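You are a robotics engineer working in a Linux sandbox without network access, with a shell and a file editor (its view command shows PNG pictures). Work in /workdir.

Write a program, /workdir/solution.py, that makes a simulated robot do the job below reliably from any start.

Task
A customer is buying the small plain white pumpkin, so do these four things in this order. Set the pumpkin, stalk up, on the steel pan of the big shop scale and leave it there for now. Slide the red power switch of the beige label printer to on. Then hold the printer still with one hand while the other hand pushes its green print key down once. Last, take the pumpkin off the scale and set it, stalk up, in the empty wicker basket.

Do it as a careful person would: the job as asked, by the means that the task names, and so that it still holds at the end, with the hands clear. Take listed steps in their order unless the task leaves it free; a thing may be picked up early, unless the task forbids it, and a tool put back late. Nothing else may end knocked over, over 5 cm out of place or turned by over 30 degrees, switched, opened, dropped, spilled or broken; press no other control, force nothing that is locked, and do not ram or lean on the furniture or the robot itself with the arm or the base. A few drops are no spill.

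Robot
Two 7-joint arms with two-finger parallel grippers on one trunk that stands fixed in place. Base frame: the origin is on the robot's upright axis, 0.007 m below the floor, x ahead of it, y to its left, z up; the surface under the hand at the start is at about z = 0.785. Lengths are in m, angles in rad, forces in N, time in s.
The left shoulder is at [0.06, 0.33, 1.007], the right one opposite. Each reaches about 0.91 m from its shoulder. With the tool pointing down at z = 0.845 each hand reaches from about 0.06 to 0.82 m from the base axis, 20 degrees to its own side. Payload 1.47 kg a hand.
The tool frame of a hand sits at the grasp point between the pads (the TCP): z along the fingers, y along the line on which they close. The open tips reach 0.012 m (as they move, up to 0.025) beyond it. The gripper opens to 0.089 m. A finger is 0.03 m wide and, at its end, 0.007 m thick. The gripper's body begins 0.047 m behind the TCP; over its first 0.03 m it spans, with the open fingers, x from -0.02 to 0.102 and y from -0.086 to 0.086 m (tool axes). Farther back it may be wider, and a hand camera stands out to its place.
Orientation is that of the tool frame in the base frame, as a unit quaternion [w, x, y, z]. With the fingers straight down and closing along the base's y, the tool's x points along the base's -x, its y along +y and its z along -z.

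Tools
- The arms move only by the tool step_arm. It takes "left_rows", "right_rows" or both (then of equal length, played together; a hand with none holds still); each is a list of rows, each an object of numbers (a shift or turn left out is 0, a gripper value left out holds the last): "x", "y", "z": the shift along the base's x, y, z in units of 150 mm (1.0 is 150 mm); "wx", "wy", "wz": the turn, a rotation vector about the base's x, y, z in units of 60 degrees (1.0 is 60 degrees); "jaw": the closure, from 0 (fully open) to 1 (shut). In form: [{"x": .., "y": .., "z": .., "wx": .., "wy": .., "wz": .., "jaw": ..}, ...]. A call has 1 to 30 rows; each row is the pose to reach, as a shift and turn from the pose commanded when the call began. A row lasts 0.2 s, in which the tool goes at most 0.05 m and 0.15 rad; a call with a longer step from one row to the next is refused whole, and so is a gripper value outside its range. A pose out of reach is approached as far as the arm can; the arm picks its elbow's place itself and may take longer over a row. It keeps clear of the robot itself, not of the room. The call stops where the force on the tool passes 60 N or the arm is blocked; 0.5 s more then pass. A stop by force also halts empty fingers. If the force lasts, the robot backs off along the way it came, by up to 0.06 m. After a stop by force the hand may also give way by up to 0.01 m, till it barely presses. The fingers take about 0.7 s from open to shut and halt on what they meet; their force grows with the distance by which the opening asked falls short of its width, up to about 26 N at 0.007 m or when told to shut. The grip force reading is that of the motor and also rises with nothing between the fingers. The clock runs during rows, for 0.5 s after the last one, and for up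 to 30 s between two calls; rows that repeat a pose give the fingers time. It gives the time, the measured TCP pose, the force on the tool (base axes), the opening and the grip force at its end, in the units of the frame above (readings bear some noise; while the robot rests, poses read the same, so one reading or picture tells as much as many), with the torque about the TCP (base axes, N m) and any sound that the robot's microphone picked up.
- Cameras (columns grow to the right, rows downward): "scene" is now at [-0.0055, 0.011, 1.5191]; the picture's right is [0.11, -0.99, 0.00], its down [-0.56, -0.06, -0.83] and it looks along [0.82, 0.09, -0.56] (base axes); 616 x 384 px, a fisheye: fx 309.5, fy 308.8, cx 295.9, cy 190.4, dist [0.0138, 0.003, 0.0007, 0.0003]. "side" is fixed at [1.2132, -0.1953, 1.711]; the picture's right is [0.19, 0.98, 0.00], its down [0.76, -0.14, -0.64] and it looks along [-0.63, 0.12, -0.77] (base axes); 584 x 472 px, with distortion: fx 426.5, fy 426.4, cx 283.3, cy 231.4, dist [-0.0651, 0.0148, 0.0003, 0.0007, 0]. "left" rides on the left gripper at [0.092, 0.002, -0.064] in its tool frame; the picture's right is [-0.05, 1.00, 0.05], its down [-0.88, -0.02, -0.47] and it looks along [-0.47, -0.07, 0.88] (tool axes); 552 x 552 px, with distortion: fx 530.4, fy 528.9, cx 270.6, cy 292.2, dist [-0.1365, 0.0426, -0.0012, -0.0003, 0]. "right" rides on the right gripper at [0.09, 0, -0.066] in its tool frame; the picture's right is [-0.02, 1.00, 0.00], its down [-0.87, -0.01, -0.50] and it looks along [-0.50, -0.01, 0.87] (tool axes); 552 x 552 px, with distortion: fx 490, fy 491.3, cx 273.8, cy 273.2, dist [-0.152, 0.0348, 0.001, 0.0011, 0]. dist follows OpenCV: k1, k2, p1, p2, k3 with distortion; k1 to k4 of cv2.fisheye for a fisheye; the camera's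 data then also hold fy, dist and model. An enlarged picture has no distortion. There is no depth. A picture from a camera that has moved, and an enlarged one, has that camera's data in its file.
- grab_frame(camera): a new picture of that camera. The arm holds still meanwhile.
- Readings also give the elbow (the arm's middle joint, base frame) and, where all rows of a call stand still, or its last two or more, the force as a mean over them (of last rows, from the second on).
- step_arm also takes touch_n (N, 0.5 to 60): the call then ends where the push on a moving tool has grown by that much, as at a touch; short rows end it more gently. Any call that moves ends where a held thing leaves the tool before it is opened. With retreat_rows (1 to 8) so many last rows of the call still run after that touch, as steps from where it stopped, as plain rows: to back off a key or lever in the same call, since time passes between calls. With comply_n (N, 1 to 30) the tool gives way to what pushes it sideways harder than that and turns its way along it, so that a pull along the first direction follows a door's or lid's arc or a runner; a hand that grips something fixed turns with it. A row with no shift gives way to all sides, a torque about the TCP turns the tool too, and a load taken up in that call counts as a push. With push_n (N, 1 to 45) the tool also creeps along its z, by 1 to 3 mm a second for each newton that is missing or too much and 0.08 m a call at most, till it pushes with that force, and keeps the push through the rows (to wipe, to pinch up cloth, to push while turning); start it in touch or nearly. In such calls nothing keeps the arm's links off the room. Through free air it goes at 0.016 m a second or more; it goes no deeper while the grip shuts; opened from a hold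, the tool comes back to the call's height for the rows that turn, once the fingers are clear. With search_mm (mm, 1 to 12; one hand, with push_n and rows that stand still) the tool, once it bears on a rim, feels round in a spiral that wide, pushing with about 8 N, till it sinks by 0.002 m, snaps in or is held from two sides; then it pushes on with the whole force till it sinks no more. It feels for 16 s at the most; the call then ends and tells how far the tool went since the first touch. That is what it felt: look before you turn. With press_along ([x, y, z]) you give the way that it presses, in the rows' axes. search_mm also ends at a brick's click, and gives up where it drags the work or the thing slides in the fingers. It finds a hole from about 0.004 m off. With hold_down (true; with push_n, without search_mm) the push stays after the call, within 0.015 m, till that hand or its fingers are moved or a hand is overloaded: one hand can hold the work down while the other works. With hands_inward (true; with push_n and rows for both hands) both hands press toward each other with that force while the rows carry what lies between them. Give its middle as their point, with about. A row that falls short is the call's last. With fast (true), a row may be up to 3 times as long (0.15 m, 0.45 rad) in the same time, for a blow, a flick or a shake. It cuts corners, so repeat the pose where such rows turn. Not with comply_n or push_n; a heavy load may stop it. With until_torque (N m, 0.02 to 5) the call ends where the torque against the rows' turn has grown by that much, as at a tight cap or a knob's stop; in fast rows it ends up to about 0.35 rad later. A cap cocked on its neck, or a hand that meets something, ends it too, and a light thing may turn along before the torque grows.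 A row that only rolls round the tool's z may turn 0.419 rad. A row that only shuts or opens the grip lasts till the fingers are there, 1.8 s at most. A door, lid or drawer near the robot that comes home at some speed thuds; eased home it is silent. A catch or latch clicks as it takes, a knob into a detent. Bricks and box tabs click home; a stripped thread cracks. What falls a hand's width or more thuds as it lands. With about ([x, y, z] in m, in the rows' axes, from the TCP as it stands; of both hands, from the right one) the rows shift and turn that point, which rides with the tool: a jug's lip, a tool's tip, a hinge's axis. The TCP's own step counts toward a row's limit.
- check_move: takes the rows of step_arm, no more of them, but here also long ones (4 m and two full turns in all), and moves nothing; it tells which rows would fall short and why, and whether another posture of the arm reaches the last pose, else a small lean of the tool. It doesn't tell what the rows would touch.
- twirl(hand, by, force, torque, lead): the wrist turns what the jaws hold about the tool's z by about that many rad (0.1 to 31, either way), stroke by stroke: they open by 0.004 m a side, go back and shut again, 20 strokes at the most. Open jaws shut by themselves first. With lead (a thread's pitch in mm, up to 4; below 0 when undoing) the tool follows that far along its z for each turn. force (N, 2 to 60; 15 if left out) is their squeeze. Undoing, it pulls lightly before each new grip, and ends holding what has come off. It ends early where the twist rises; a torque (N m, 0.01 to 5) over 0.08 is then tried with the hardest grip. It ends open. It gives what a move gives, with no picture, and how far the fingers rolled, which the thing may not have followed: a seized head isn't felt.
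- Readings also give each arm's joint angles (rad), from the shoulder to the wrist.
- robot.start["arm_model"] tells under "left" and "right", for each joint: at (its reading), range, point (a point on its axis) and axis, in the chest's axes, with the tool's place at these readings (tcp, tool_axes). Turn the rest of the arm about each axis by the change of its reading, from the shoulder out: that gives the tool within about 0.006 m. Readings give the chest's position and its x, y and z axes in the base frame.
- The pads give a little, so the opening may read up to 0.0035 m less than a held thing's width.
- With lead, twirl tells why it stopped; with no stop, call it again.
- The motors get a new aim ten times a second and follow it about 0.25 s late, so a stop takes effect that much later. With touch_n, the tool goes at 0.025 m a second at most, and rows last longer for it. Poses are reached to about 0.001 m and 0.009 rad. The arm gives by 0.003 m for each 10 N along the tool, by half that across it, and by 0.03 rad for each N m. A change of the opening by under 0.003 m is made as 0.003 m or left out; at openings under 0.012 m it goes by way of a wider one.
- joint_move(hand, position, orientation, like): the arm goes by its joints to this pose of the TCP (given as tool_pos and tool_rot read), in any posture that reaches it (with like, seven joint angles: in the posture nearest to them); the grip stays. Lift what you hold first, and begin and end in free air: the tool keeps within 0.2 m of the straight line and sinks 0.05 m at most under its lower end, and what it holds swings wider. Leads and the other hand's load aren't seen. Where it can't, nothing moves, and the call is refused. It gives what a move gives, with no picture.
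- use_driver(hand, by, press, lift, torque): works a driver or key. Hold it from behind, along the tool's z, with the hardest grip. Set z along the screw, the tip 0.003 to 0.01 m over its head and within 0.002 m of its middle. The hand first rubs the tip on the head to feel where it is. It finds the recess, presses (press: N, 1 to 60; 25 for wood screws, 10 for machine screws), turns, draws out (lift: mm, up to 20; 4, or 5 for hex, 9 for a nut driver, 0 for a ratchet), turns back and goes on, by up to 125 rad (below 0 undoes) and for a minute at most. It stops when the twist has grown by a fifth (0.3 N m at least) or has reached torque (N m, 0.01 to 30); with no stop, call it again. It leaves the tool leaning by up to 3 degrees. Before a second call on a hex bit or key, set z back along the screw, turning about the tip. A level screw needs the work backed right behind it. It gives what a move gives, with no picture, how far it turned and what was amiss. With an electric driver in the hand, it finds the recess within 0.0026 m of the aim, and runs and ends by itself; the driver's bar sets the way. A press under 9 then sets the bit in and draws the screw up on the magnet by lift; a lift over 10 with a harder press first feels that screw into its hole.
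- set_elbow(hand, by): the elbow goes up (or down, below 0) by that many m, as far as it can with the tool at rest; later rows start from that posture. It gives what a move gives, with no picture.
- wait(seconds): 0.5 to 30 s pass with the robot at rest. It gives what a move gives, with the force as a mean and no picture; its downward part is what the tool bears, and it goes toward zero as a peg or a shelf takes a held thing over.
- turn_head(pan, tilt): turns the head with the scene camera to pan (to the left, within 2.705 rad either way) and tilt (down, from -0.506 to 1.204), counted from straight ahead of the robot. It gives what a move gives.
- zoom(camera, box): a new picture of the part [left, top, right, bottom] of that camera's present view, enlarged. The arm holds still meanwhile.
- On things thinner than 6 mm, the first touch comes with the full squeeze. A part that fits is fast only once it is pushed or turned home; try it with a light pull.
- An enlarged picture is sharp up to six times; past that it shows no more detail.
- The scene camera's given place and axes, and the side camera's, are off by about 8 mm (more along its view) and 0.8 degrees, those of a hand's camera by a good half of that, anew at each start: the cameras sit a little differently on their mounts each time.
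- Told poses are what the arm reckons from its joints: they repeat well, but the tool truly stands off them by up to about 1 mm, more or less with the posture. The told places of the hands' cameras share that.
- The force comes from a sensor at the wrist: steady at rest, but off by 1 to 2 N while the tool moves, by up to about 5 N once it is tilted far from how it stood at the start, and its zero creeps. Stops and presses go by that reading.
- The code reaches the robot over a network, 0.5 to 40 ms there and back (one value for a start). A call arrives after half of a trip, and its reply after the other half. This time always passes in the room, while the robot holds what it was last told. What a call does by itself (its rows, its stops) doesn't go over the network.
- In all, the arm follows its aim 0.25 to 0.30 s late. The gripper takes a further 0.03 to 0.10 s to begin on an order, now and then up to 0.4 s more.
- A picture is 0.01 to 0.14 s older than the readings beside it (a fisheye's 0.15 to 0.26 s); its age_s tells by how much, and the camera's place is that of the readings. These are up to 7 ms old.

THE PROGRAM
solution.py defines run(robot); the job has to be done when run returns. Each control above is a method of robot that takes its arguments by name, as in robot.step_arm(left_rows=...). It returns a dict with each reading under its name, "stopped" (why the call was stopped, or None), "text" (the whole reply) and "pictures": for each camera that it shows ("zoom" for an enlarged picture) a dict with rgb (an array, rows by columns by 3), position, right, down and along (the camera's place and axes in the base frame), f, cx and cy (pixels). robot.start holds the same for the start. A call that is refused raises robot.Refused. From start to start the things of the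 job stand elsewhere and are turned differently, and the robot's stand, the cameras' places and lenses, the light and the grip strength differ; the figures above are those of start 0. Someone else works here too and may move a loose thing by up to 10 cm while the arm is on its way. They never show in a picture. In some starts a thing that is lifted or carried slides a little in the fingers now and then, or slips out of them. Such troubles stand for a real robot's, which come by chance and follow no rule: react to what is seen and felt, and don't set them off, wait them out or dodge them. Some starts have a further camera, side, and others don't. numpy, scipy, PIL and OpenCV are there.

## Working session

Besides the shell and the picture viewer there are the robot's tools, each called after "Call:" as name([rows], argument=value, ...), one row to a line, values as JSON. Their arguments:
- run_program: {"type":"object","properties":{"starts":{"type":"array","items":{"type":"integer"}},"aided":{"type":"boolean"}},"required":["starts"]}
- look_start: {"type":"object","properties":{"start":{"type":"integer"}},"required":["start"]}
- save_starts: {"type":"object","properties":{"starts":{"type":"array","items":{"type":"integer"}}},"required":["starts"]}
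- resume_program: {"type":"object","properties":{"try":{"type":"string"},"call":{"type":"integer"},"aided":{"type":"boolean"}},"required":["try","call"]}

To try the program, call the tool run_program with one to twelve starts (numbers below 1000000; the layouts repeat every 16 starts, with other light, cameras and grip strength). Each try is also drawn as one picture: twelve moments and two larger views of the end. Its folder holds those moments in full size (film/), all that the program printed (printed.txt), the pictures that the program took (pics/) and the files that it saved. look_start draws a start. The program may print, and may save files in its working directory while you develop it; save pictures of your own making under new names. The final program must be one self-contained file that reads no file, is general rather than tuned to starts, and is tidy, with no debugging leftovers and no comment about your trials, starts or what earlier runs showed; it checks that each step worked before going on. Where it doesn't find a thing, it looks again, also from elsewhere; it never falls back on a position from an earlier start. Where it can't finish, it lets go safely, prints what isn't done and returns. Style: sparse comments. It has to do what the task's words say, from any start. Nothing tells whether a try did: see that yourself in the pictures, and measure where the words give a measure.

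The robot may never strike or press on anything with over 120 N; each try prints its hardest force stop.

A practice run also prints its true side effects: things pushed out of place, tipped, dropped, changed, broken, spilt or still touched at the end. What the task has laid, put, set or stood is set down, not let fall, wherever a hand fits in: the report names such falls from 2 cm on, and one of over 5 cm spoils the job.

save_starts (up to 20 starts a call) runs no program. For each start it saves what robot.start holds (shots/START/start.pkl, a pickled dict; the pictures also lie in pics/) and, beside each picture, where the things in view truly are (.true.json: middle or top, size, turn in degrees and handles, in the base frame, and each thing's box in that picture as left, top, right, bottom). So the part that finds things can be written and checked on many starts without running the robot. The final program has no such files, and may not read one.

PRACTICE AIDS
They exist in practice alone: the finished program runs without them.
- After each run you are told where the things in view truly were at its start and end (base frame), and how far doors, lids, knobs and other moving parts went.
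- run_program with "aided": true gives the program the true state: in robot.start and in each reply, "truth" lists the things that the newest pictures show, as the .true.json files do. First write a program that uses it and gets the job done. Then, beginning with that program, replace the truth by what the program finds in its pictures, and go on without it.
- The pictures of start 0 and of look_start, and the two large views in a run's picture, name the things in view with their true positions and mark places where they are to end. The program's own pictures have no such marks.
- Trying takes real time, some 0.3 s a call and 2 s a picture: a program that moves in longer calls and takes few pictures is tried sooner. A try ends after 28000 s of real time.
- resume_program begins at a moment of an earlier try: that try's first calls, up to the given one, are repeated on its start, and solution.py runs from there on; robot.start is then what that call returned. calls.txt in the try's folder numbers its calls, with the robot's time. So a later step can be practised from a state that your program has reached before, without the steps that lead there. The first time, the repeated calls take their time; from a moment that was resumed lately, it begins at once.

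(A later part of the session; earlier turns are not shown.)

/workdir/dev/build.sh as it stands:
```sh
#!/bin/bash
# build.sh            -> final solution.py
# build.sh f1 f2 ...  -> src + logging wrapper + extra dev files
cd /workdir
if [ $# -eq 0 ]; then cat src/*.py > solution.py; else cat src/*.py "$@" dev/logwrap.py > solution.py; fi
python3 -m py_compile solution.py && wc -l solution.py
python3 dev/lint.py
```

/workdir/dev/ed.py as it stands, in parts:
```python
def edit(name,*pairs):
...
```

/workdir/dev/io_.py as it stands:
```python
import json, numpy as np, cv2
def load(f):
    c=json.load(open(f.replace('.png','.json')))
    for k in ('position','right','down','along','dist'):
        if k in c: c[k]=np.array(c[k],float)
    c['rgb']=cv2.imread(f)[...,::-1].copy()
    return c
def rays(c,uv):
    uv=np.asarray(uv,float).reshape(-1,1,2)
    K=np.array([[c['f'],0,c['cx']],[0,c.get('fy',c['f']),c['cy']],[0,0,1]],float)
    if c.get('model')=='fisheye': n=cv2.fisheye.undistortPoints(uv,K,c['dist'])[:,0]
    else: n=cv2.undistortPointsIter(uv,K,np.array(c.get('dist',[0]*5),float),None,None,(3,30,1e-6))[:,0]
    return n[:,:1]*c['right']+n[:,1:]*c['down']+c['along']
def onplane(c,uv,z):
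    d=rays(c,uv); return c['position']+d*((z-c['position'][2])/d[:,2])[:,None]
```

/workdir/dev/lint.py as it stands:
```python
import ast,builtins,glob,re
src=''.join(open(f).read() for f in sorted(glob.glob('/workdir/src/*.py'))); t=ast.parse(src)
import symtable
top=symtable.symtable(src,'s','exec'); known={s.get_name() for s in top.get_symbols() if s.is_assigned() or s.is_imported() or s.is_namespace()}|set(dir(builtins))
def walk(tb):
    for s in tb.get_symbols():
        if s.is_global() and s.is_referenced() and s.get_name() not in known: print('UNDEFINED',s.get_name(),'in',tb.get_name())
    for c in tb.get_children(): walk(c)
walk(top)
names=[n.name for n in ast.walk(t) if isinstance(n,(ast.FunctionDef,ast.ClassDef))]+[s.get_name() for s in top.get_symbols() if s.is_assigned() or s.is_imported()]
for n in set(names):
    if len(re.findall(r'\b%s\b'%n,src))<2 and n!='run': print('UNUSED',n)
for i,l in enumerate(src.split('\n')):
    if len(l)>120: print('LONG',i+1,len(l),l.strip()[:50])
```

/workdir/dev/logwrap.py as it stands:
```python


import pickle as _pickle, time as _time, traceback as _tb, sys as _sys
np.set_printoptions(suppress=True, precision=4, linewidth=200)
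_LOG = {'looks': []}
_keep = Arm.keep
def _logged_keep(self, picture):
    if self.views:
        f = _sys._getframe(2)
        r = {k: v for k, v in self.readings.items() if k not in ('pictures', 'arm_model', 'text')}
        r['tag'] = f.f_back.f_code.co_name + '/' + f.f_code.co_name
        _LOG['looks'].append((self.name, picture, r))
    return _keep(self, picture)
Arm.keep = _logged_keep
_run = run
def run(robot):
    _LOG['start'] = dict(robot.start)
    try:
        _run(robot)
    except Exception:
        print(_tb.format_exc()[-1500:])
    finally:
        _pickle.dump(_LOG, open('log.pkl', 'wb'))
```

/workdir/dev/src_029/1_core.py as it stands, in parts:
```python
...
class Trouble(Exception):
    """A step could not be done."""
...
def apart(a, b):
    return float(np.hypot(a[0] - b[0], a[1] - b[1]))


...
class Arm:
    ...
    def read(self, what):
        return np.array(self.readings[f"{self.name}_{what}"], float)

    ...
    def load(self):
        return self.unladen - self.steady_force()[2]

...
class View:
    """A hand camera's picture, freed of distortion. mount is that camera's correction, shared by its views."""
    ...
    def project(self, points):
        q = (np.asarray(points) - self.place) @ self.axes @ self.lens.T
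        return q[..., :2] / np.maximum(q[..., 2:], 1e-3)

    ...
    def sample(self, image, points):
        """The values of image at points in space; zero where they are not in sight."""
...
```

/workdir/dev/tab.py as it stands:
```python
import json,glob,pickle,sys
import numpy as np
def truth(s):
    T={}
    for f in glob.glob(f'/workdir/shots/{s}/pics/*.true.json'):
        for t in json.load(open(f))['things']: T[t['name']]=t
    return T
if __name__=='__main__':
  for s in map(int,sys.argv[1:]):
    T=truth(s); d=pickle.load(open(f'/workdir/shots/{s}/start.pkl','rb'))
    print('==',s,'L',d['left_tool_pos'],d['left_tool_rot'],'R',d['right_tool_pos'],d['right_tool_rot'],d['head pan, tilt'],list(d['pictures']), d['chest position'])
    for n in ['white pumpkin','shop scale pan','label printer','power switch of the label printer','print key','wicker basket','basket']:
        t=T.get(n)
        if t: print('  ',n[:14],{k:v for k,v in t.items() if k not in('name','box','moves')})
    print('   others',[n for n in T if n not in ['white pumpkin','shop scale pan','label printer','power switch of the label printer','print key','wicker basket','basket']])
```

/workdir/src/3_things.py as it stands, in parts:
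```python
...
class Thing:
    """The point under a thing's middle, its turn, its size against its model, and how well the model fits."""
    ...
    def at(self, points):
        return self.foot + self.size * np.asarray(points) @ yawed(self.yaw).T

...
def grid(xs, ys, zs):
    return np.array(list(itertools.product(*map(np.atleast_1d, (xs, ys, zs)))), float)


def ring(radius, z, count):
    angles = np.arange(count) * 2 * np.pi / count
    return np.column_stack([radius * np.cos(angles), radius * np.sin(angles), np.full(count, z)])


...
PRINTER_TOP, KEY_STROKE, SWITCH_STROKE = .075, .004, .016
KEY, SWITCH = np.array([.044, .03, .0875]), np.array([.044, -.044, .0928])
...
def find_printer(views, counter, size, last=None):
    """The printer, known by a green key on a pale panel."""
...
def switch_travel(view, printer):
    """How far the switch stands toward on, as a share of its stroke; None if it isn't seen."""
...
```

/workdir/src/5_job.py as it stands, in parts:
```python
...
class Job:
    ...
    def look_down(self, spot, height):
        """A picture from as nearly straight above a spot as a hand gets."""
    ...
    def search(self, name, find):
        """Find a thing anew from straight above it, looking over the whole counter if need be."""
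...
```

```bash
cd /workdir && cat dev/t37.py && cat dev/trace.py dev/resume.py dev/tr.sh dev/ed.py && python3 dev/t37.py 2>&1 | tail -40
```

```text
from off import *
P=Pumpkin(0*UP)
for l in WIDTHS:
    g=Grip(P,l,1,0); p,r=g.on(P); c=(P.centre+PUMPKIN[:,:3]-p)@r; o=''
    for s in (1,-1):
        e=s*c[:,1]+PUMPKIN[:,3]; i=np.argsort(-e)[:2]; o+=' | %.1f '%(1000*e[i[0]])+' '.join('(%.0f,%.0f;%.1f)'%(1000*c[k,0],1000*c[k,2],1000*(e[k]-e[i[0]])) for k in i)
    print(l,'%.1f'%g.cost,o)


import sys as _s
_T = open('trace.txt', 'w')
def _p(*a):
    print(*a, file=_T, flush=True)
def _wrap(cls, name, after):
    f = getattr(cls, name)
    def g(self, *a, **k):
        r = f(self, *a, **k); after(self, r, *a, **k); return r
    setattr(cls, name, g)
def _where():
    f, n = _s._getframe(3), []
    while f:
        if f.f_code.co_name not in ('g', 'move', 'shift', 'go', 'run', '<module>') and 'self' in f.f_locals: n.append(f.f_code.co_name)
        f = f.f_back
    return '<'.join(n[:2])
def _play(self, r, rows, **k):
    t = self.readings['text']; heard = t[t.find('heard'):].split('\n')[0][:40] if 'heard' in t else ''
    _p('%6.1f' % self.readings['clock'], self.name[0], _where(), len(rows), k or '', 'p', self.pose[0], 'F', np.round(self.read('force'), 1), 'w', self.read('width'), 'oF', np.round(self.readings[('left' if self.name == 'right' else 'right') + '_force']), 'j3 %.1f' % self.angles[2], heard, '' if not r else 'TOUCH' if 'as was asked' in r else 'STOP ' + r[:90])
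_wrap(Arm, 'play', _play)
def _plan(self, r, *a):
    arm, g, path = r
    _p('PLAN', arm.name, 'lean', getattr(g, 'lean', 'SLIDE'), 'tilt %d' % np.degrees(np.arccos(-g.on(self.things['pumpkin'])[1][2, 2])), 'grasp', g.on(self.things['pumpkin'])[0], 'side %d' % np.sign(g.rot[1, 0]), 'to', path[-1][0], 'endtilt %d' % np.degrees(np.arccos(-path[-1][1][2, 2])), 'top %.3f' % max(p[0][2] for p in path))
_wrap(Job, 'plan', _plan)
_wrap(Job, 'pumpkin_in', lambda self, r, *a: _p('SEE pumpkin', r and '%s %s yaw %.0f size %.3f fit %.2f' % (r.foot, 't%d' % np.degrees(r.tilt), np.degrees(wrap(heading(r.axes[:, 0]) - 2.88)), r.size, r.fit)))
_wrap(Job, 'printer_in', lambda self, r, v: _p('SEE printer', r and '%s yaw %.1f size %.3f fit %.2f switch %s' % (r.foot, np.degrees(wrap(r.yaw + 1.571)), r.size, r.fit, switch_travel(v, r))))
def _stands(self, r, arm):
    p = self.things['printer']; n = p.fitted(partial(printer_score, arm.views[-1], .003), .001)
    _p('STANDS', arm.name, r, 'fit %.2f' % n.fit, n.at(KEY) - p.at(KEY))
_wrap(Job, 'printer_stands', _stands)
_survey = survey
def survey(arms):
    _LOG['relief'] = relief = _survey(arms)
    _LOG['mounts'] = [a.mount.copy() for a in arms]; _LOG['counter'] = relief.corner[2]
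    globals()['_relief'] = _LOG.pop('relief')
    return relief
def _rec(self, r):
    relief = _relief
    _p('SURVEY', 'counter %.4f' % relief.corner[2], *['%s %s %.0f %.3f %.2f;' % (n, t.foot[:2], np.degrees(wrap(t.yaw)), t.size, t.fit) for n, t in self.things.items()])
    h = (self.room.free == 0).sum(2) * self.room.voxel
    a = np.hstack([cv2.resize(relief.skyline()[::-1, ::-1, 2] - relief.corner[2], h.shape[::-1], interpolation=0), h[::-1, ::-1]])
    cv2.imwrite('sky.png', cv2.resize(cv2.applyColorMap(np.uint8(np.clip(a / .3, 0, 1) * 255), cv2.COLORMAP_TURBO), None, fx=2, fy=2, interpolation=0))
_wrap(Job, 'look_around', _rec)
def _pick(self, r, arm, g, tol):
    pose = g.on(self.things['pumpkin']); s = self.things['pumpkin'].size
    _p('PICK', r, 'lean', g.lean, 'tilt %d' % np.degrees(np.arccos(-g.on(self.things['pumpkin'])[1][2, 2])), 'side %d' % np.sign(g.rot[1, 0]), 'size %.3f' % s, 'w/s %.4f' % (arm.read('width') / s), 'off(tool)', np.round(1000 * (arm.pose[0] - pose[0]) @ pose[1], 1), 'grip', arm.read('grip_force'))
_wrap(Job, 'pick', _pick)
_plan0 = Job.plan
def _snap(self, *a):
    def plain(t): return {k: v for k, v in t.__dict__.items() if k != 'centre'}
    D = dict(self.room.__dict__, things={k: plain(t) for k, t in self.things.items()}, free=None)
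    _LOG.setdefault('plans', []).append((D, {k: v for k, v in self.readings.items() if k != 'pictures'}, list(self.jammed)))
    _LOG['lenses'] = [(a.lens_place, a.lens_axis) for a in self.arms]
    return _plan0(self, *a)
Job.plan = _snap


_init = Job.__init__
def _resumed(self, robot):
    if robot.start['clock'] > 0:
        robot.start.update(robot.wait(seconds=.5))
        robot.start['pictures'] = {n: robot.grab_frame(camera=n)['pictures'][n] for n in ('left', 'right')}
    _init(self, robot)
Job.__init__ = _resumed
#!/bin/bash
# tr.sh rundirs : the key events of traced runs
for d in "$@"; do echo "== $d"; grep -a 'SEE\|PLAN\|PICK\|STOP\|DROP\|STANDS.*False' $d/trace.txt | cut -c1-${W:-135} | uniq -c | sed 's/^ *1 //'; done
def edit(name,*pairs):
    import glob
    p=glob.glob(f'/workdir/src/{name}*')[0]; s=open(p).read()
    for a,b in zip(pairs[::2],pairs[1::2]):
        if isinstance(a,tuple):
            i=s.index(a[0]); j=s.index(a[1],i+1) if a[1] else len(s); s=s[:i]+b+s[j:]
        else:
            assert a in s,('missing',a); s=s.replace(a,b)
    open(p,'w').write(s)
-40 21.4  | 42.2 (6,4;0.0) (-16,2;-0.5) | 43.9 (-15,21;0.0) (-15,17;-0.0)
-30 2.5  | 43.4 (6,-1;0.0) (-16,-4;-0.1) | 45.0 (-15,8;0.0) (-15,3;-0.9)
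-20 2.3  | 44.3 (-16,-8;0.0) (6,-6;-0.3) | 45.3 (-15,-5;0.0) (2,-3;-1.1)
-10 0.5  | 44.9 (5,-16;0.0) (-16,-12;-0.4) | 44.7 (-15,-18;0.0) (-14,-13;-0.4)
0 0.1  | 45.3 (5,-21;0.0) (-16,-17;-1.1) | 43.8 (5,-20;0.0) (-14,-26;-0.0)
10 0.3  | 45.0 (5,-9;0.0) (-19,-11;-1.0) | 43.5 (5,-16;0.0) (-10,-15;-0.4)
16 0.5  | 44.8 (4,-2;0.0) (-20,-4;-1.8) | 43.2 (-9,-12;0.0) (6,-14;-0.4)
22 0.9  | 44.2 (3,5;0.0) (-21,3;-2.6) | 42.9 (-8,-10;0.0) (8,-3;-0.4)
26 1.2  | 43.7 (2,9;0.0) (-22,8;-3.1) | 42.5 (-7,-8;0.0) (9,-1;-0.3)
30 2.5  | 43.1 (2,14;0.0) (-22,12;-3.6) | 42.0 (-7,-6;0.0) (-4,0;-0.0)
33 5.8  | 42.6 (2,17;0.0) (-22,16;-3.5) | 41.8 (-4,2;0.0) (10,2;-0.2)
36 11.2  | 42.0 (2,21;0.0) (-22,20;-3.4) | 41.6 (-4,4;0.0) (8,9;-0.1)
```

```bash
cd /workdir/dev && python3 - <<'E'
from ed import edit
edit('4', "WIDTHS = {-40: .0838, -30", "WIDTHS = {-30",
"""        self.offset, slope = side * np.interp(tilt, (-16, 16, 36), (-.005, .005, .003)) * level, 0
""", """        self.offset = side * np.interp(tilt, (-16, 16, 36), (-.005, .005, .003)) * level - (0, .005 * (lean < 0), 0)
        slope = 0
""")
E
cd .. && dev/build.sh dev/trace.py dev/resume.py && ls runs | tail -5
```

```text
1583 solution.py
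027_start3
027_start4
028_start12
029_start12
030_start46
```

Call:
resume_program(try="019_start46", call=264)

```text
start 46: the program ran to its end; ended at 2758 s after 1542 calls; force stops 0; side effects: none; picture: runs/031_start46/film.png
truly, at the start (base frame, m): white pumpkin middle [0.507, -0.325, 0.822], turned 84.0 degrees; shop scale pan top [0.797, -0.26, 0.898], turned -95.0 degrees; power switch of the label printer middle [0.339, -0.156, 0.876], slid to 0.0 (shut 0.0, open 0.017); label printer middle [0.275, -0.143, 0.828], turned 123.0 degrees; print key middle [0.296, -0.092, 0.875], slid to -0.0 (shut 0.0, open 0.004); basket top [0.359, 0.291, 0.797], turned -95.0 degrees; rubber stamp middle [0.53, 0.172, 0.83], turned -52.0 degrees; ink pad middle [0.54, 0.038, 0.796], turned -59.0 degrees; lid of the label printer middle [0.229, -0.173, 0.872], turned to -0.0 degrees (shut 0.0, open 105.0); lid of the ink pad middle [0.605, 0.076, 0.791], turned to 180.0 degrees (shut 0.0, open 180.0); flask cup middle [0.514, -0.513, 1.029], turned 91.0 degrees; wicker basket middle [0.359, 0.291, 0.851], turned -95.0 degrees; order card middle [0.524, -0.102, 0.789], turned -106.0 degrees; full label roll middle [0.699, 0.064, 0.82], turned -50.0 degrees; sponge middle [0.596, 0.252, 0.806]
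truly, at the end (base frame, m): white pumpkin middle [0.795, -0.259, 0.93], turned -153.0 degrees; shop scale pan top [0.797, -0.26, 0.898], turned -95.0 degrees; power switch of the label printer middle [0.308, -0.081, 0.876], slid to 0.0166 (shut 0.0, open 0.017); label printer middle [0.256, -0.099, 0.828], turned 142.0 degrees; print key middle [0.259, -0.044, 0.875], slid to -0.0 (shut 0.0, open 0.004); basket top [0.359, 0.291, 0.797], turned -95.0 degrees; flask cup middle [0.514, -0.513, 1.029], turned 91.0 degrees; vacuum flask middle [0.514, -0.513, 0.92], turned 91.0 degrees; onion squash middle [0.316, -0.505, 0.857], turned -107.0 degrees
truly, parts that move: power switch of the label printer slides from 0 (shut) to 17 (open) mm: 0 at the start, 0 to 16.6 on the way, 16.6 at the end; print key slides from 0 (shut) to 4 (open) mm: -0 at the start, -0 to 4.1 on the way, -0 at the end; lid of the label printer turns from 0 (shut) to 105 (open) degrees: -0 at the start, -0 to -0 on the way, -0 at the end; lid of the ink pad turns from 0 (shut) to 180 (open) degrees: 180 at the start, 180 to 180 on the way, 180 at the end; shop scale tare button slides from 0 (shut) to 2 (open) mm: -0 at the start, -0 to -0 on the way, -0 at the end
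Held up: the switch doesn't go to on.
Held up: the switch doesn't go to on.
Held up: the switch doesn't go to on.
Held up: the switch doesn't go to on.
Not done: switching the printer on, pushing the print key, setting the pumpkin in the basket.
```

```bash
cd /workdir && W=170 dev/tr.sh runs/031_start46 | head -70; grep -a 'SEE printer' runs/019_start46/trace.txt
```

```text
== runs/031_start46
SEE pumpkin [ 0.4255 -0.1145  0.7897] t170 yaw 20 size 1.031 fit 1.00
PLAN right lean SLIDE tilt 0 grasp [ 0.4255 -0.1145  0.8263] side -1 to [ 0.436  -0.264   0.8263] endtilt 0 top 0.830
 530.6 r slide<bring_pumpkin 22 {'touch_n': 15} p [ 0.4261 -0.1198  0.8562] F [0.4 0.5 0.3] w 0.0828 oF [ 0. -0.  0.] j3 1.1  STOP stopped in row 4 (right hand): the held
SEE pumpkin [ 0.4277 -0.1227  0.7897] t170 yaw 25 size 1.029 fit 0.96
PLAN right lean -30 tilt 26 grasp [ 0.4294 -0.1241  0.8243] side 1 to [ 0.4346 -0.2658  0.8243] endtilt 26 top 0.929
PICK True lean -30 tilt 26 side 1 size 1.029 w/s 0.0863 off(tool) [ 2.3 -4.8 -9.6] grip 22.7
SEE pumpkin [ 0.4347 -0.2669  0.7897] t170 yaw -65 size 1.031 fit 0.99
PLAN right lean 26 tilt 30 grasp [ 0.4316 -0.264   0.8267] side 1 to [ 0.4527 -0.3628  0.8376] endtilt 78 top 1.093
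PICK True lean 26 tilt 30 side 1 size 1.031 w/s 0.0844 off(tool) [-2.   6.5 -7.5] grip 23.8
SEE pumpkin [ 0.4514 -0.3569  0.7897] t46 yaw -141 size 1.035 fit 0.97
PLAN right lean 22 tilt 30 grasp [ 0.4531 -0.3628  0.8302] side -1 to [ 0.4883 -0.2612  0.8269] endtilt 54 top 1.035
PICK True lean 22 tilt 30 side -1 size 1.035 w/s 0.0845 off(tool) [ -0.   -5.9 -14.1] grip 23.5
 766.2 r carry<bring_pumpkin 22  p [ 0.4759 -0.2986  0.9425] F [ 0.   0.2 -0.2] w 0.0 oF [0. 0. 1.] j3 0.2 heard: thud STOP stopped in row 19 (right hand): the held thing
SEE pumpkin [ 0.431  -0.2483  0.7897] t0 yaw -91 size 1.033 fit 0.97
SEE pumpkin [ 0.4309 -0.248   0.7897] t0 yaw -91 size 1.034 fit 1.00
PLAN right lean 26 tilt 27 grasp [ 0.4338 -0.2493  0.8249] side -1 to [ 0.7963 -0.26    0.9328] endtilt 27 top 0.981
PICK True lean 26 tilt 27 side -1 size 1.034 w/s 0.0842 off(tool) [ 2.2 -5.1 -8.6] grip 23.3
SEE pumpkin [ 0.7944 -0.2558  0.8982] t0 yaw -153 size 1.034 fit 0.97
SEE printer [ 0.2753 -0.1429  0.7897] yaw 123.5 size 1.028 fit 1.83 switch None
SEE printer [ 0.275  -0.1431  0.7897] yaw 123.4 size 1.029 fit 1.82 switch None
SEE printer [ 0.2751 -0.1428  0.7897] yaw 123.4 size 1.029 fit 1.82 switch None
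SEE printer [ 0.2753 -0.1397  0.7897] yaw 125.4 size 1.029 fit 1.84 switch None
SEE printer [ 0.2735 -0.1354  0.7897] yaw 127.1 size 1.029 fit 1.84 switch None
SEE printer [ 0.2677 -0.1289  0.7897] yaw 128.4 size 1.029 fit 1.84 switch None
SEE printer [ 0.2673 -0.1289  0.7896] yaw 128.6 size 1.030 fit 1.84 switch None
SEE printer [ 0.2674 -0.1287  0.7896] yaw 128.7 size 1.030 fit 1.84 switch None
SEE printer [ 0.2675 -0.1286  0.7896] yaw 128.7 size 1.030 fit 1.85 switch None
SEE printer [ 0.2677 -0.1272  0.7896] yaw 129.6 size 1.030 fit 1.84 switch None
SEE printer [ 0.2677 -0.1242  0.7896] yaw 131.5 size 1.030 fit 1.84 switch None
SEE printer [ 0.2637 -0.118   0.7896] yaw 133.1 size 1.030 fit 1.83 switch None
SEE printer [ 0.264  -0.1181  0.7895] yaw 133.0 size 1.030 fit 1.83 switch None
SEE printer [ 0.264  -0.1174  0.7895] yaw 133.5 size 1.030 fit 1.83 switch None
SEE printer [ 0.2642 -0.1169  0.7895] yaw 133.6 size 1.031 fit 1.83 switch None
SEE printer [ 0.2642 -0.1139  0.7895] yaw 135.7 size 1.030 fit 1.83 switch None
SEE printer [ 0.2642 -0.1114  0.7895] yaw 137.4 size 1.031 fit 1.82 switch None
SEE printer [ 0.2589 -0.1063  0.7895] yaw 138.7 size 1.030 fit 1.83 switch None
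SEE printer [ 0.2583 -0.1061  0.7896] yaw 138.7 size 1.030 fit 1.82 switch None
SEE printer [ 0.2584 -0.1055  0.7896] yaw 139.0 size 1.030 fit 1.83 switch None
SEE printer [ 0.2587 -0.1056  0.7896] yaw 139.2 size 1.030 fit 1.83 switch None
SEE printer [ 0.2585 -0.1038  0.7896] yaw 140.3 size 1.030 fit 1.83 switch None
SEE printer [ 0.2567 -0.1016  0.7896] yaw 141.1 size 1.029 fit 1.83 switch None
SEE printer [ 0.2565 -0.0996  0.7896] yaw 142.5 size 1.029 fit 1.83 switch None
SEE printer [ 0.2754 -0.1434  0.7898] yaw 123.3 size 1.029 fit 1.82 switch -0.01171874999999936
SEE printer [ 0.2753 -0.1434  0.7898] yaw 123.3 size 1.029 fit 1.82 switch 0.9882812500000016
SEE printer [ 0.2753 -0.1432  0.7898] yaw 123.3 size 1.030 fit 1.82 switch 1.0000000000000016
```

View /workdir/runs/031_start46/film.png

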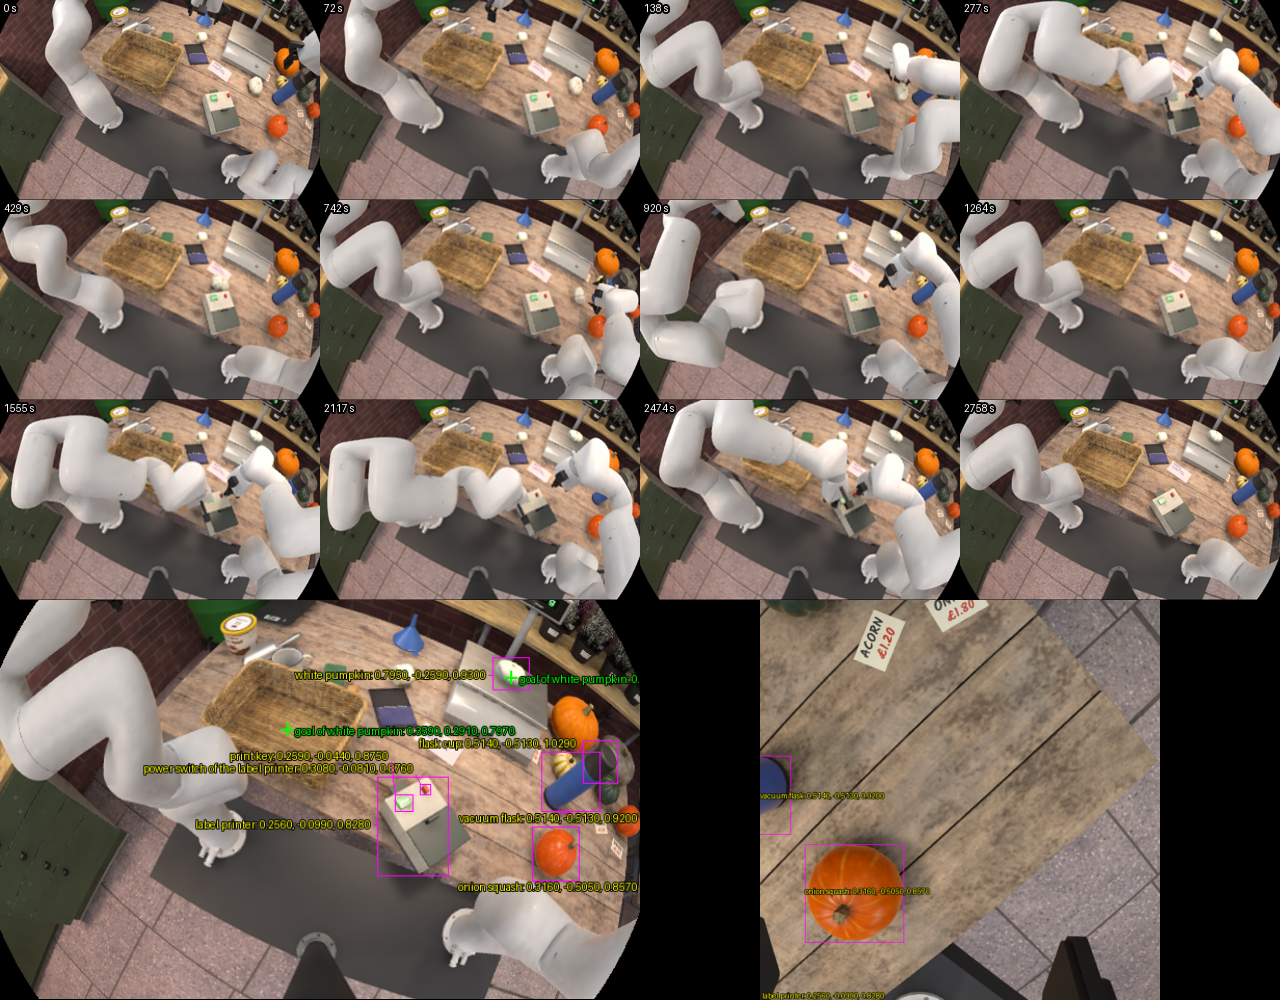

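```bash
cd /workdir && cat dev/show.py dev/logwrap.py dev/off.py dev/mk.py; ls runs/031_start46 | head; ls runs/031_start46/pics | wc -l
```

```text
"show.py cols size pattern rundirs... : montage of logged looks whose tag matches"
import sys,pickle,re,cv2,numpy as np
cols,size,pat=int(sys.argv[1]),int(sys.argv[2]),sys.argv[3]; ims=[]
for d in sys.argv[4:]:
    for i,(n,p,r) in enumerate(pickle.load(open(d+'/log.pkl','rb'))['looks']):
        lab='%s #%d %s %s'%(d.rstrip('/').split('start')[-1],i,n[0],r['tag'])
        if re.search(pat,lab):
            im=cv2.resize(np.uint8(p['rgb'])[...,::-1],(size,size),interpolation=cv2.INTER_AREA); cv2.putText(im,lab,(3,14),0,.45,(0,0,255)); ims.append(im)
ims+=[ims[0]*0]*(-len(ims)%cols)
cv2.imwrite('/workdir/dev/m.png',np.vstack([np.hstack(ims[i:i+cols]) for i in range(0,len(ims),cols)]))


import pickle as _pickle, time as _time, traceback as _tb, sys as _sys
np.set_printoptions(suppress=True, precision=4, linewidth=200)
_LOG = {'looks': []}
_keep = Arm.keep
def _logged_keep(self, picture):
    if self.views:
        f = _sys._getframe(2)
        r = {k: v for k, v in self.readings.items() if k not in ('pictures', 'arm_model', 'text')}
        r['tag'] = f.f_back.f_code.co_name + '/' + f.f_code.co_name
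        _LOG['looks'].append((self.name, picture, r))
    return _keep(self, picture)
Arm.keep = _logged_keep
_run = run
def run(robot):
    _LOG['start'] = dict(robot.start)
    try:
        _run(robot)
    except Exception:
        print(_tb.format_exc()[-1500:])
    finally:
        _pickle.dump(_LOG, open('log.pkl', 'wb'))
import sys,glob,pickle,time,os,re
sys.path.insert(0,'/workdir/dev')
from io_ import load
from tab import truth
exec(''.join(open(f).read() for f in sorted(glob.glob('/workdir/src/*.py'))))
np.set_printoptions(suppress=True,precision=4,linewidth=200)
def alltruth(s):
    T={}
    for k in (s%16+16,s%16,s): T.update(truth(k))
    return T
def offline(d):
    "arms with all views of a run (fingers taken as open unless a log says otherwise)"
    s=int(d.rstrip('/').split('start')[-1])
    if os.path.exists(d+'/log.pkl'):
        L=pickle.load(open(d+'/log.pkl','rb')); rd=L['start']
    else:
        L=None; rd=pickle.load(open(f'/workdir/shots/{s}/start.pkl','rb'))
    arms=[Arm(None,n,dict(rd)) for n in ('right','left')]
    for a in arms:
        if L:
            for n,pic,r in L['looks']:
                if n==a.name: a.readings.update(r); a.keep(pic).tag=r.get('tag')
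            continue
        C=a.pose[1].T@a.views[0].told_axes
        for f in sorted(glob.glob(f'{d}/pics/*_{a.name}.png'))[1:]:
            c=load(f); A=np.column_stack([c[k] for k in ('right','down','along')]); R=A@C.T
            a.readings[a.name+'_tool_pos']=c['position']-R@a.lens_place
            a.readings[a.name+'_tool_rot']=np.roll(Rotation.from_matrix(R).as_quat(),1)
            a.keep(c)
    return arms,alltruth(s)
def colour(h,top=.28):
    im=cv2.applyColorMap(np.uint8(np.clip(np.nan_to_num(h)/top*255,0,255)),cv2.COLORMAP_TURBO); im[np.isnan(h)]=128; return im

SURVEYS=sorted(glob.glob('/workdir/runs/00[89]_start*'),key=lambda d:int(d.split('start')[-1])%16)
def cached(d):
    "arms (calibrated), truth, counter z, relief"
    arms,T=offline(d); f=d+'/cache.pkl'
    if not os.path.exists(f):
        keep=[a.views for a in arms]
        for a in arms: a.views=a.views[:7]
        z=calibrate(arms); R=Relief([v for a in arms for v in a.views[1:]],z,(.1,-.84),(1.04,.84)); matches.cache_clear()
        D=dict(R.__dict__); D['agreement']=np.float16(D['agreement']); D.pop('views',None)
        pickle.dump((z,[a.mount for a in arms],D),open(f,'wb'))
        for a,k in zip(arms,keep): a.views=k
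    z,M,D=pickle.load(open(f,'rb'))
    for a,m in zip(arms,M): a.mount[:]=m
    R=Relief.__new__(Relief); R.__dict__.update(D); R.agreement=np.float32(R.agreement); R.views=[v for a in arms for v in a.views[1:7]]
    return arms,T,z,R
from off import *
import off
def mkjob(d):
    "Job after its survey, from a run's log (or from the old survey runs)"
    f=d+'/room.pkl'
    J=Job.__new__(Job); J.jammed=[]; J.printed=False
    if '/008_' in d or '/009_' in d:
        arms,T,z,R=cached(d)
    else:
        arms,T=offline(d); L=pickle.load(open(d+'/log.pkl','rb')); z=L['counter']
        for a,m in zip(arms,L['mounts']): a.mount[:]=m
        R=None if os.path.exists(f) else Relief([v for a in arms for v in a.views[1:10]],z,(.1,-.84),(1.06,.84))
    J.arms=arms; J.readings=arms[0].readings
    if not os.path.exists(f):
        off.survey=lambda arms:R
        J.look_around(); D=dict(J.room.__dict__); D['things']={k:dict(t.__dict__) for k,t in J.things.items()}; D['free']=np.float16(D['free'])
        pickle.dump(D,open(f,'wb'))
    D=pickle.load(open(f,'rb')); D['things']={k:mkthing(k,t) for k,t in D['things'].items()}; D['free']=np.float64(D['free'])
    J.room=Room.__new__(Room); J.room.__dict__.update(D); J.things=J.room.things
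    return J,T
def desc(arm,pose):
    z=pose[1][:,2]; return '%s tilt%2d roll%4.1f sp%.3f'%(arm.name[0],np.degrees(np.arccos(-z[2])),arm.chain.bearing(pose)[1],arm.chain.spare_reach(pose))
def planjob(d,i=-1):
    "Job as it stood at the i-th plan() of a traced run"
    L=pickle.load(open(d+'/log.pkl','rb')); D,rd,jam=L['plans'][i]
    J=Job.__new__(Job); J.jammed=jam; J.readings=rd; J.arms=[]
    for n,(lp,la) in zip(('right','left'),L['lenses']):
        a=Arm.__new__(Arm); a.name,a.readings,a.side,a.lens_place,a.lens_axis=n,rd,1 if n=='left' else -1,lp,la
        a.chain=Chain(rd['arm_model'][n],np.array(rd['chest position'])); J.arms.append(a)
    J.room=Room.__new__(Room); J.room.__dict__.update(D)
    J.things=J.room.things={k:mkthing(k,t) for k,t in D['things'].items()}
    J.room.cut_out({}); return J

def mkthing(k,t):
    a=[t[n] for n in ('foot','yaw','size','fit')]
    if k!='pumpkin': return Thing(*a)
    return Pumpkin(*a,axes=t['axes'] if 'axes' in t else yawed(t['yaw'])@(turn(np.radians([6.5,-5.1,1.9]))@turn([0,np.pi,0]) if t.get('face')=='STALK_DOWN' else np.eye(3)))
calls.txt
film
film.png
log.pkl
pics
printed.txt
sky.png
solution.py
trace.txt
298
```

```bash
cd /workdir/dev && cat > t38.py <<'E'
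from off import *
d='/workdir/runs/031_start46'
L=pickle.load(open(d+'/log.pkl','rb'))
ims=[]
for i,(n,p,r) in enumerate(L['looks']):
    if r['tag']=='search/look_down' and apart(p['position'],(.275,-.143))<.06:
        v=View(p,L['mounts'][n=='left']); pr=find_printer([v],.7897,1.029)
        along=np.arange(-.01,.03,.0005)
        t=v.sample(v.tones,pr.at(SWITCH+grid(np.linspace(-.005,.005,5),along,-.002)))
        print(i,n,r['clock'],switch_travel(v,pr)); print(np.round(t[:,1].reshape(5,-1).mean(0),2))
        c=np.int32(v.project(pr.at((.04,-.01,.08))))
        ims.append(cv2.resize(v.rgb[c[1]-170:c[1]+170,c[0]-170:c[0]+170,::-1],(500,500)))
        if len(ims)==2: break
cv2.imwrite('m.png',np.hstack(ims))
E
python3 t38.py
```

```text
27 right 857.9 None
[0.04 0.04 0.04 0.04 0.04 0.04 0.04 0.04 0.04 0.04 0.04 0.04 0.04 0.04 0.04 0.04 0.04 0.04 0.04 0.04 0.04 0.04 0.04 0.04 0.04 0.04 0.04 0.04 0.04 0.04 0.04 0.05 0.05 0.05 0.05 0.05 0.05 0.05 0.07
 0.15 0.42 0.77 0.71 0.44 0.31 0.28 0.27 0.27 0.27 0.27 0.27 0.27 0.28 0.29 0.31 0.37 0.54 0.72 0.78 0.72 0.48 0.31 0.23 0.15 0.08 0.04 0.04 0.04 0.05 0.04 0.04 0.04 0.04 0.04 0.04 0.04 0.04 0.04
 0.04 0.04]
30 right 931.1 None
[0.03 0.03 0.03 0.03 0.03 0.03 0.04 0.04 0.04 0.04 0.04 0.04 0.04 0.04 0.04 0.04 0.04 0.04 0.04 0.04 0.04 0.04 0.04 0.04 0.04 0.04 0.04 0.04 0.04 0.04 0.04 0.04 0.04 0.04 0.05 0.05 0.05 0.05 0.06
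 0.13 0.36 0.73 0.74 0.47 0.31 0.27 0.27 0.27 0.27 0.27 0.27 0.27 0.28 0.28 0.3  0.36 0.52 0.7  0.78 0.74 0.52 0.33 0.23 0.15 0.07 0.04 0.04 0.04 0.05 0.05 0.05 0.05 0.05 0.05 0.04 0.04 0.04 0.04
 0.04 0.04]
```

View /workdir/dev/m.png

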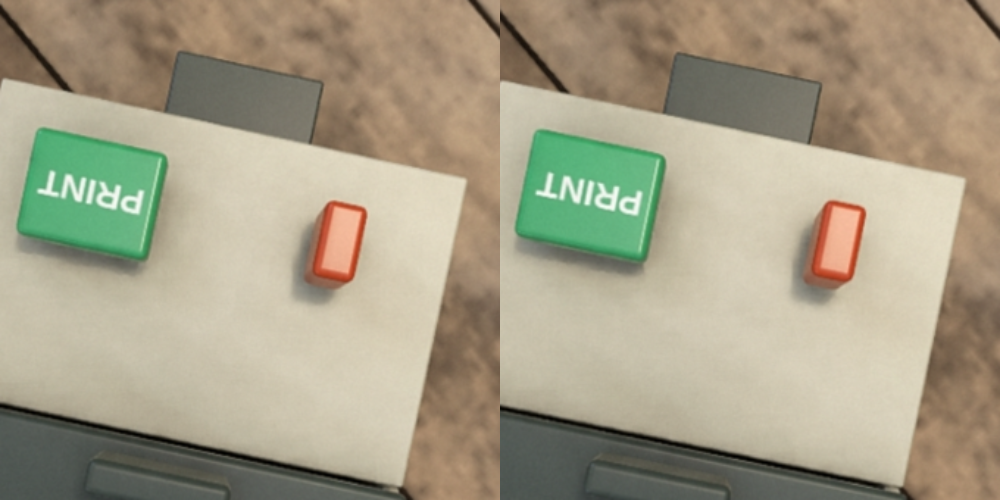

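```bash
cd /workdir/dev && python3 - <<'E'
from ed import edit
edit('3', """    return float(knob.mean() / SWITCH_STROKE) if 16 < len(knob) < 40 else None
""", """    return (knob[0] + knob[-1]) / 2 / SWITCH_STROKE if len(knob) and .007 < np.ptp(knob) < .018 else None
""")
edit('5', """    def switch_on(self):
        for force in (0, 0, 12, 24, 36, None):
            printer, view = self.search("printer", self.printer_in)
            if (switch_travel(view, printer) or 0) > .85:
                return
            if force is None:
                raise Trouble("the switch doesn't go to on")
""", """    def switch_is_on(self):
        printer, view = self.search("printer", self.printer_in)
        from_aside = (self.look_down(spot, .27) for spot in printer.at(ring(.07, 0, 3)))
        for view in filter(None, itertools.chain([view], from_aside)):
            travel = switch_travel(view, printer)
            if travel is not None:
                return travel > .85
        raise Trouble("the switch is not to be seen")

    def switch_on(self):
        for force in (0, 0, 12, 24, 36, None):
            if self.switch_is_on():
                return
            if force is None:
                raise Trouble("the switch doesn't go to on")
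            printer = self.things["printer"]
""")
E
cat > t39.py <<'E'
from off import *
for d in sorted(glob.glob('/workdir/runs/0[123]*_start*')):
    if not os.path.exists(d+'/log.pkl') or not os.path.exists(d+'/trace.txt'): continue
    see=re.findall(r'SEE printer \[ *(\S+) +(\S+) +(\S+) *\] yaw (\S+) size (\S+) fit \S+ switch (\S+)',open(d+'/trace.txt',errors='ignore').read())
    if not see: continue
    L=pickle.load(open(d+'/log.pkl','rb')); o=[]
    x,y,z,yaw,s=map(float,see[0][:5])
    for i,(n,p,r) in enumerate(L['looks']):
        if r['tag'].endswith('look_down') and apart(p['position'],(x,y))<.1 and len(o)<8:
            v=View(p,L['mounts'][n=='left']); pr=find_printer([v],z,s,Thing(np.array([x,y,z]),np.radians(yaw)-1.571,s))
            t=pr and switch_travel(v,pr); o.append('None' if t is None else '%.2f'%t)
    print(d[14:],*o,'| was',*[k[5][:4] for k in see[:8]])
E
python3 t39.py
```

```text
011_start27 -0.02 0.95 0.94 | was -0.0 0.95 0.95
012_start13 -0.05 0.95 0.94 | was -0.0 0.93 0.95
012_start6 -0.02 0.98 0.92 | was -0.0 0.98 0.98
012_start9 -0.06 0.45 0.94 0.94 | was -0.0 0.45 0.92 0.93
016_start32 0.02 0.97 0.97 | was 6.50 0.96 0.96
016_start33 -0.02 -0.02 0.00 0.00 -0.02 0.00 0.00 0.00 | was -0.0 -0.0 -0.0 6.50 -0.0 6.50 6.50 6.50
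016_start34 -0.03 0.95 0.94 | was -0.0 0.95 0.93
016_start35 -0.05 0.95 0.95 | was -0.0 0.95 0.95
016_start37 -0.03 -0.05 -0.03 -0.05 -0.05 -0.05 -0.03 -0.05 | was -0.0 -0.0 -0.0 -0.0 -0.0 -0.0 -0.0 -0.0
017_start33 -0.02 0.97 0.97 | was -0.0 1.00 0.99
017_start37 -0.02 0.00 0.06 0.75 0.75 0.78 0.78 0.78 | was 0.01 6.50 0.06 0.75 0.75 0.78 0.78 0.78
017_start38 0.00 0.95 0.95 | was 6.50 0.95 0.95
017_start39 0.00 0.95 0.95 | was 6.50 0.95 0.95
017_start40 -0.03 0.97 0.97 0.97 0.94 0.95 | was -0.0 0.96 0.96
017_start42 -0.02 0.86 0.89 0.89 | was -0.0 None 0.89 0.89
019_start37 -0.02 0.97 0.97 | was 0.03 0.96 0.95
019_start38 -0.06 0.95 0.95 0.94 0.73 -0.02 | was -0.0 None None None None None
019_start40 -0.03 0.97 0.97 | was -0.0 0.96 0.96
019_start41 -0.05 0.95 0.95 | was -0.0 0.95 0.95
019_start46 -0.06 0.95 0.95 | was -0.0 0.98 1.00
021_start13 -0.02 0.95 0.94 | was -0.0 0.95 0.93
021_start37 -0.05 0.95 0.95 | was -0.0 0.95 0.95
021_start38 0.00 0.94 0.94 | was 5.36 0.93 0.95
021_start40 -0.03 0.97 0.97 | was -0.0 0.96 0.96
029_start12 -0.03 0.95 0.95 | was -0.0 0.95 0.95
031_start46 0.95 0.95 0.95 0.95 0.95 0.95 0.95 0.95 | was None None None None None None None None
```

```bash
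cd /workdir && ls runs/017_start42; cat runs/017_start42/printed.txt | tail -5; grep -a -n 'push_home\|SEE printer' runs/017_start42/trace.txt | cut -c1-170 | head -60
```

```text
calls.txt
film
film.png
log.pkl
pics
printed.txt
sky.png
solution.py
trace.txt
Done.
61:SEE printer [ 0.4082 -0.1287  0.6978] yaw -74.7 size 0.929 fit 1.73 switch -0.031249999999999375
79: 204.4 l steady_force<push_home 4  p [ 0.3514 -0.0753  0.7981] F [ 0.2 -0.2  0.7] w 0.0 oF 19  
80: 205.5 l push_home<switch_on 3  p [ 0.3527 -0.0804  0.7979] F [0.3 0.  0.4] w 0.0 oF 19  
81: 206.3 l push_home<switch_on 1  p [ 0.3531 -0.082   0.7975] F [0.1 1.6 1.5] w 0.0 oF 19  
82: 207.1 l push_home<switch_on 1  p [ 0.3531 -0.0822  0.7975] F [-0.9  4.3  2. ] w 0.0 oF 19  
83: 207.8 l push_home<switch_on 1  p [ 0.3537 -0.0842  0.7972] F [-1.   5.3  2.2] w 0.0 oF 19  
84: 208.6 l push_home<switch_on 1  p [ 0.3542 -0.0861  0.7973] F [-1.   5.3  2. ] w 0.0 oF 19  
85: 209.3 l push_home<switch_on 1  p [ 0.3546 -0.088   0.7974] F [-1.2  5.3  2.3] w 0.0 oF 19  
86: 210.1 l push_home<switch_on 1  p [ 0.3552 -0.0895  0.7974] F [-1.3  5.4  2.3] w 0.0 oF 19  
87: 210.9 l push_home<switch_on 1  p [ 0.3557 -0.092   0.7975] F [-1.4  5.3  2.3] w 0.0 oF 19  
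88: 211.6 l push_home<switch_on 1  p [ 0.3564 -0.094   0.7975] F [-1.1  5.   2.3] w 0.0 oF 19  
89: 212.4 l push_home<switch_on 1  p [ 0.3566 -0.0951  0.7973] F [-1.9  5.1  2.6] w 0.0 oF 19  
90: 213.8 l push_home<switch_on 4  p [ 0.3542 -0.0887  0.7975] F [ 0.2 -0.4  0.6] w 0.0 oF 19  
101:SEE printer [ 0.4082 -0.1288  0.6978] yaw -74.8 size 0.929 fit 1.74 switch None
119: 270.9 l steady_force<push_home 4  p [ 0.351  -0.0751  0.7985] F [0.2 0.  0.6] w 0.0 oF 17  
120: 272.0 l push_home<switch_on 3  p [ 0.3531 -0.0805  0.7975] F [ 0.5 -0.1  0.3] w 0.0 oF 17  
121: 272.8 l push_home<switch_on 1  p [ 0.3534 -0.0824  0.7976] F [ 0.3 -0.2  0.2] w 0.0 oF 17  
122: 273.5 l push_home<switch_on 1  p [ 0.3542 -0.0837  0.7977] F [ 0.2 -0.1  0.3] w 0.0 oF 17  
123: 274.3 l push_home<switch_on 1  p [ 0.3544 -0.0863  0.7976] F [0.4 0.  0.5] w 0.0 oF 17  
124: 275.1 l push_home<switch_on 1  p [ 0.3547 -0.0881  0.7976] F [ 0.5 -0.1  0.6] w 0.0 oF 17  
125: 275.8 l push_home<switch_on 1  p [ 0.3552 -0.0894  0.7976] F [ 0.4 -0.2  0.3] w 0.0 oF 17  
126: 276.6 l push_home<switch_on 1  p [ 0.3557 -0.0918  0.798 ] F [0.6 0.  0.6] w 0.0 oF 17  
127: 277.5 l push_home<switch_on 1  p [ 0.3565 -0.0934  0.7974] F [ 0.6 -0.2  0.2] w 0.0 oF 18  
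128: 278.2 l push_home<switch_on 1  p [ 0.3564 -0.0951  0.7976] F [-1.1  2.2  1.6] w 0.0 oF 17  
129: 279.0 l push_home<switch_on 1  p [ 0.3567 -0.0957  0.7976] F [-2.3  5.   3. ] w 0.0 oF 17  
130: 280.4 l push_home<switch_on 4  p [ 0.3549 -0.0888  0.7981] F [0.4 0.  0.4] w 0.0 oF 17  
141:SEE printer [ 0.4083 -0.1286  0.6978] yaw -74.7 size 0.931 fit 1.74 switch 0.8906250000000013
144:SEE printer [ 0.4084 -0.1289  0.6978] yaw -74.8 size 0.929 fit 1.75 switch 0.8906250000000013
166: 349.3 r steady_force<push_home 4  p [ 0.3778 -0.1663  0.8123] F [-0.3  0.3 -0.1] w 0.0 oF 13  
167: 350.9 r push_home<print_label 5  p [ 0.3774 -0.1651  0.8042] F [-0.3  0.2  0. ] w 0.0 oF 13  
168: 351.6 r push_home<print_label 1  p [ 0.3775 -0.1646  0.8027] F [0.6 0.5 0.8] w 0.0 oF 13  
169: 352.4 r push_home<print_label 1  p [ 0.3772 -0.1647  0.801 ] F [ 0.  -0.1  2.1] w 0.0 oF 13 heard: click 
170: 353.2 r push_home<print_label 1  p [ 0.3774 -0.1648  0.7999] F [-1.3 -0.8  4.9] w 0.0 oF 13  
171: 354.5 r push_home<print_label 4  p [ 0.3771 -0.165   0.8073] F [-0.3  0.3 -0.4] w 0.0 oF 13  
```

```bash
cd /workdir/dev && python3 - <<'E'
from ed import edit
edit('3', "np.array([.044, -.044, .0928])", "np.array([.044, -.0445, .0928])")
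E
cd .. && dev/build.sh dev/trace.py
```

```text
1583 solution.py
```

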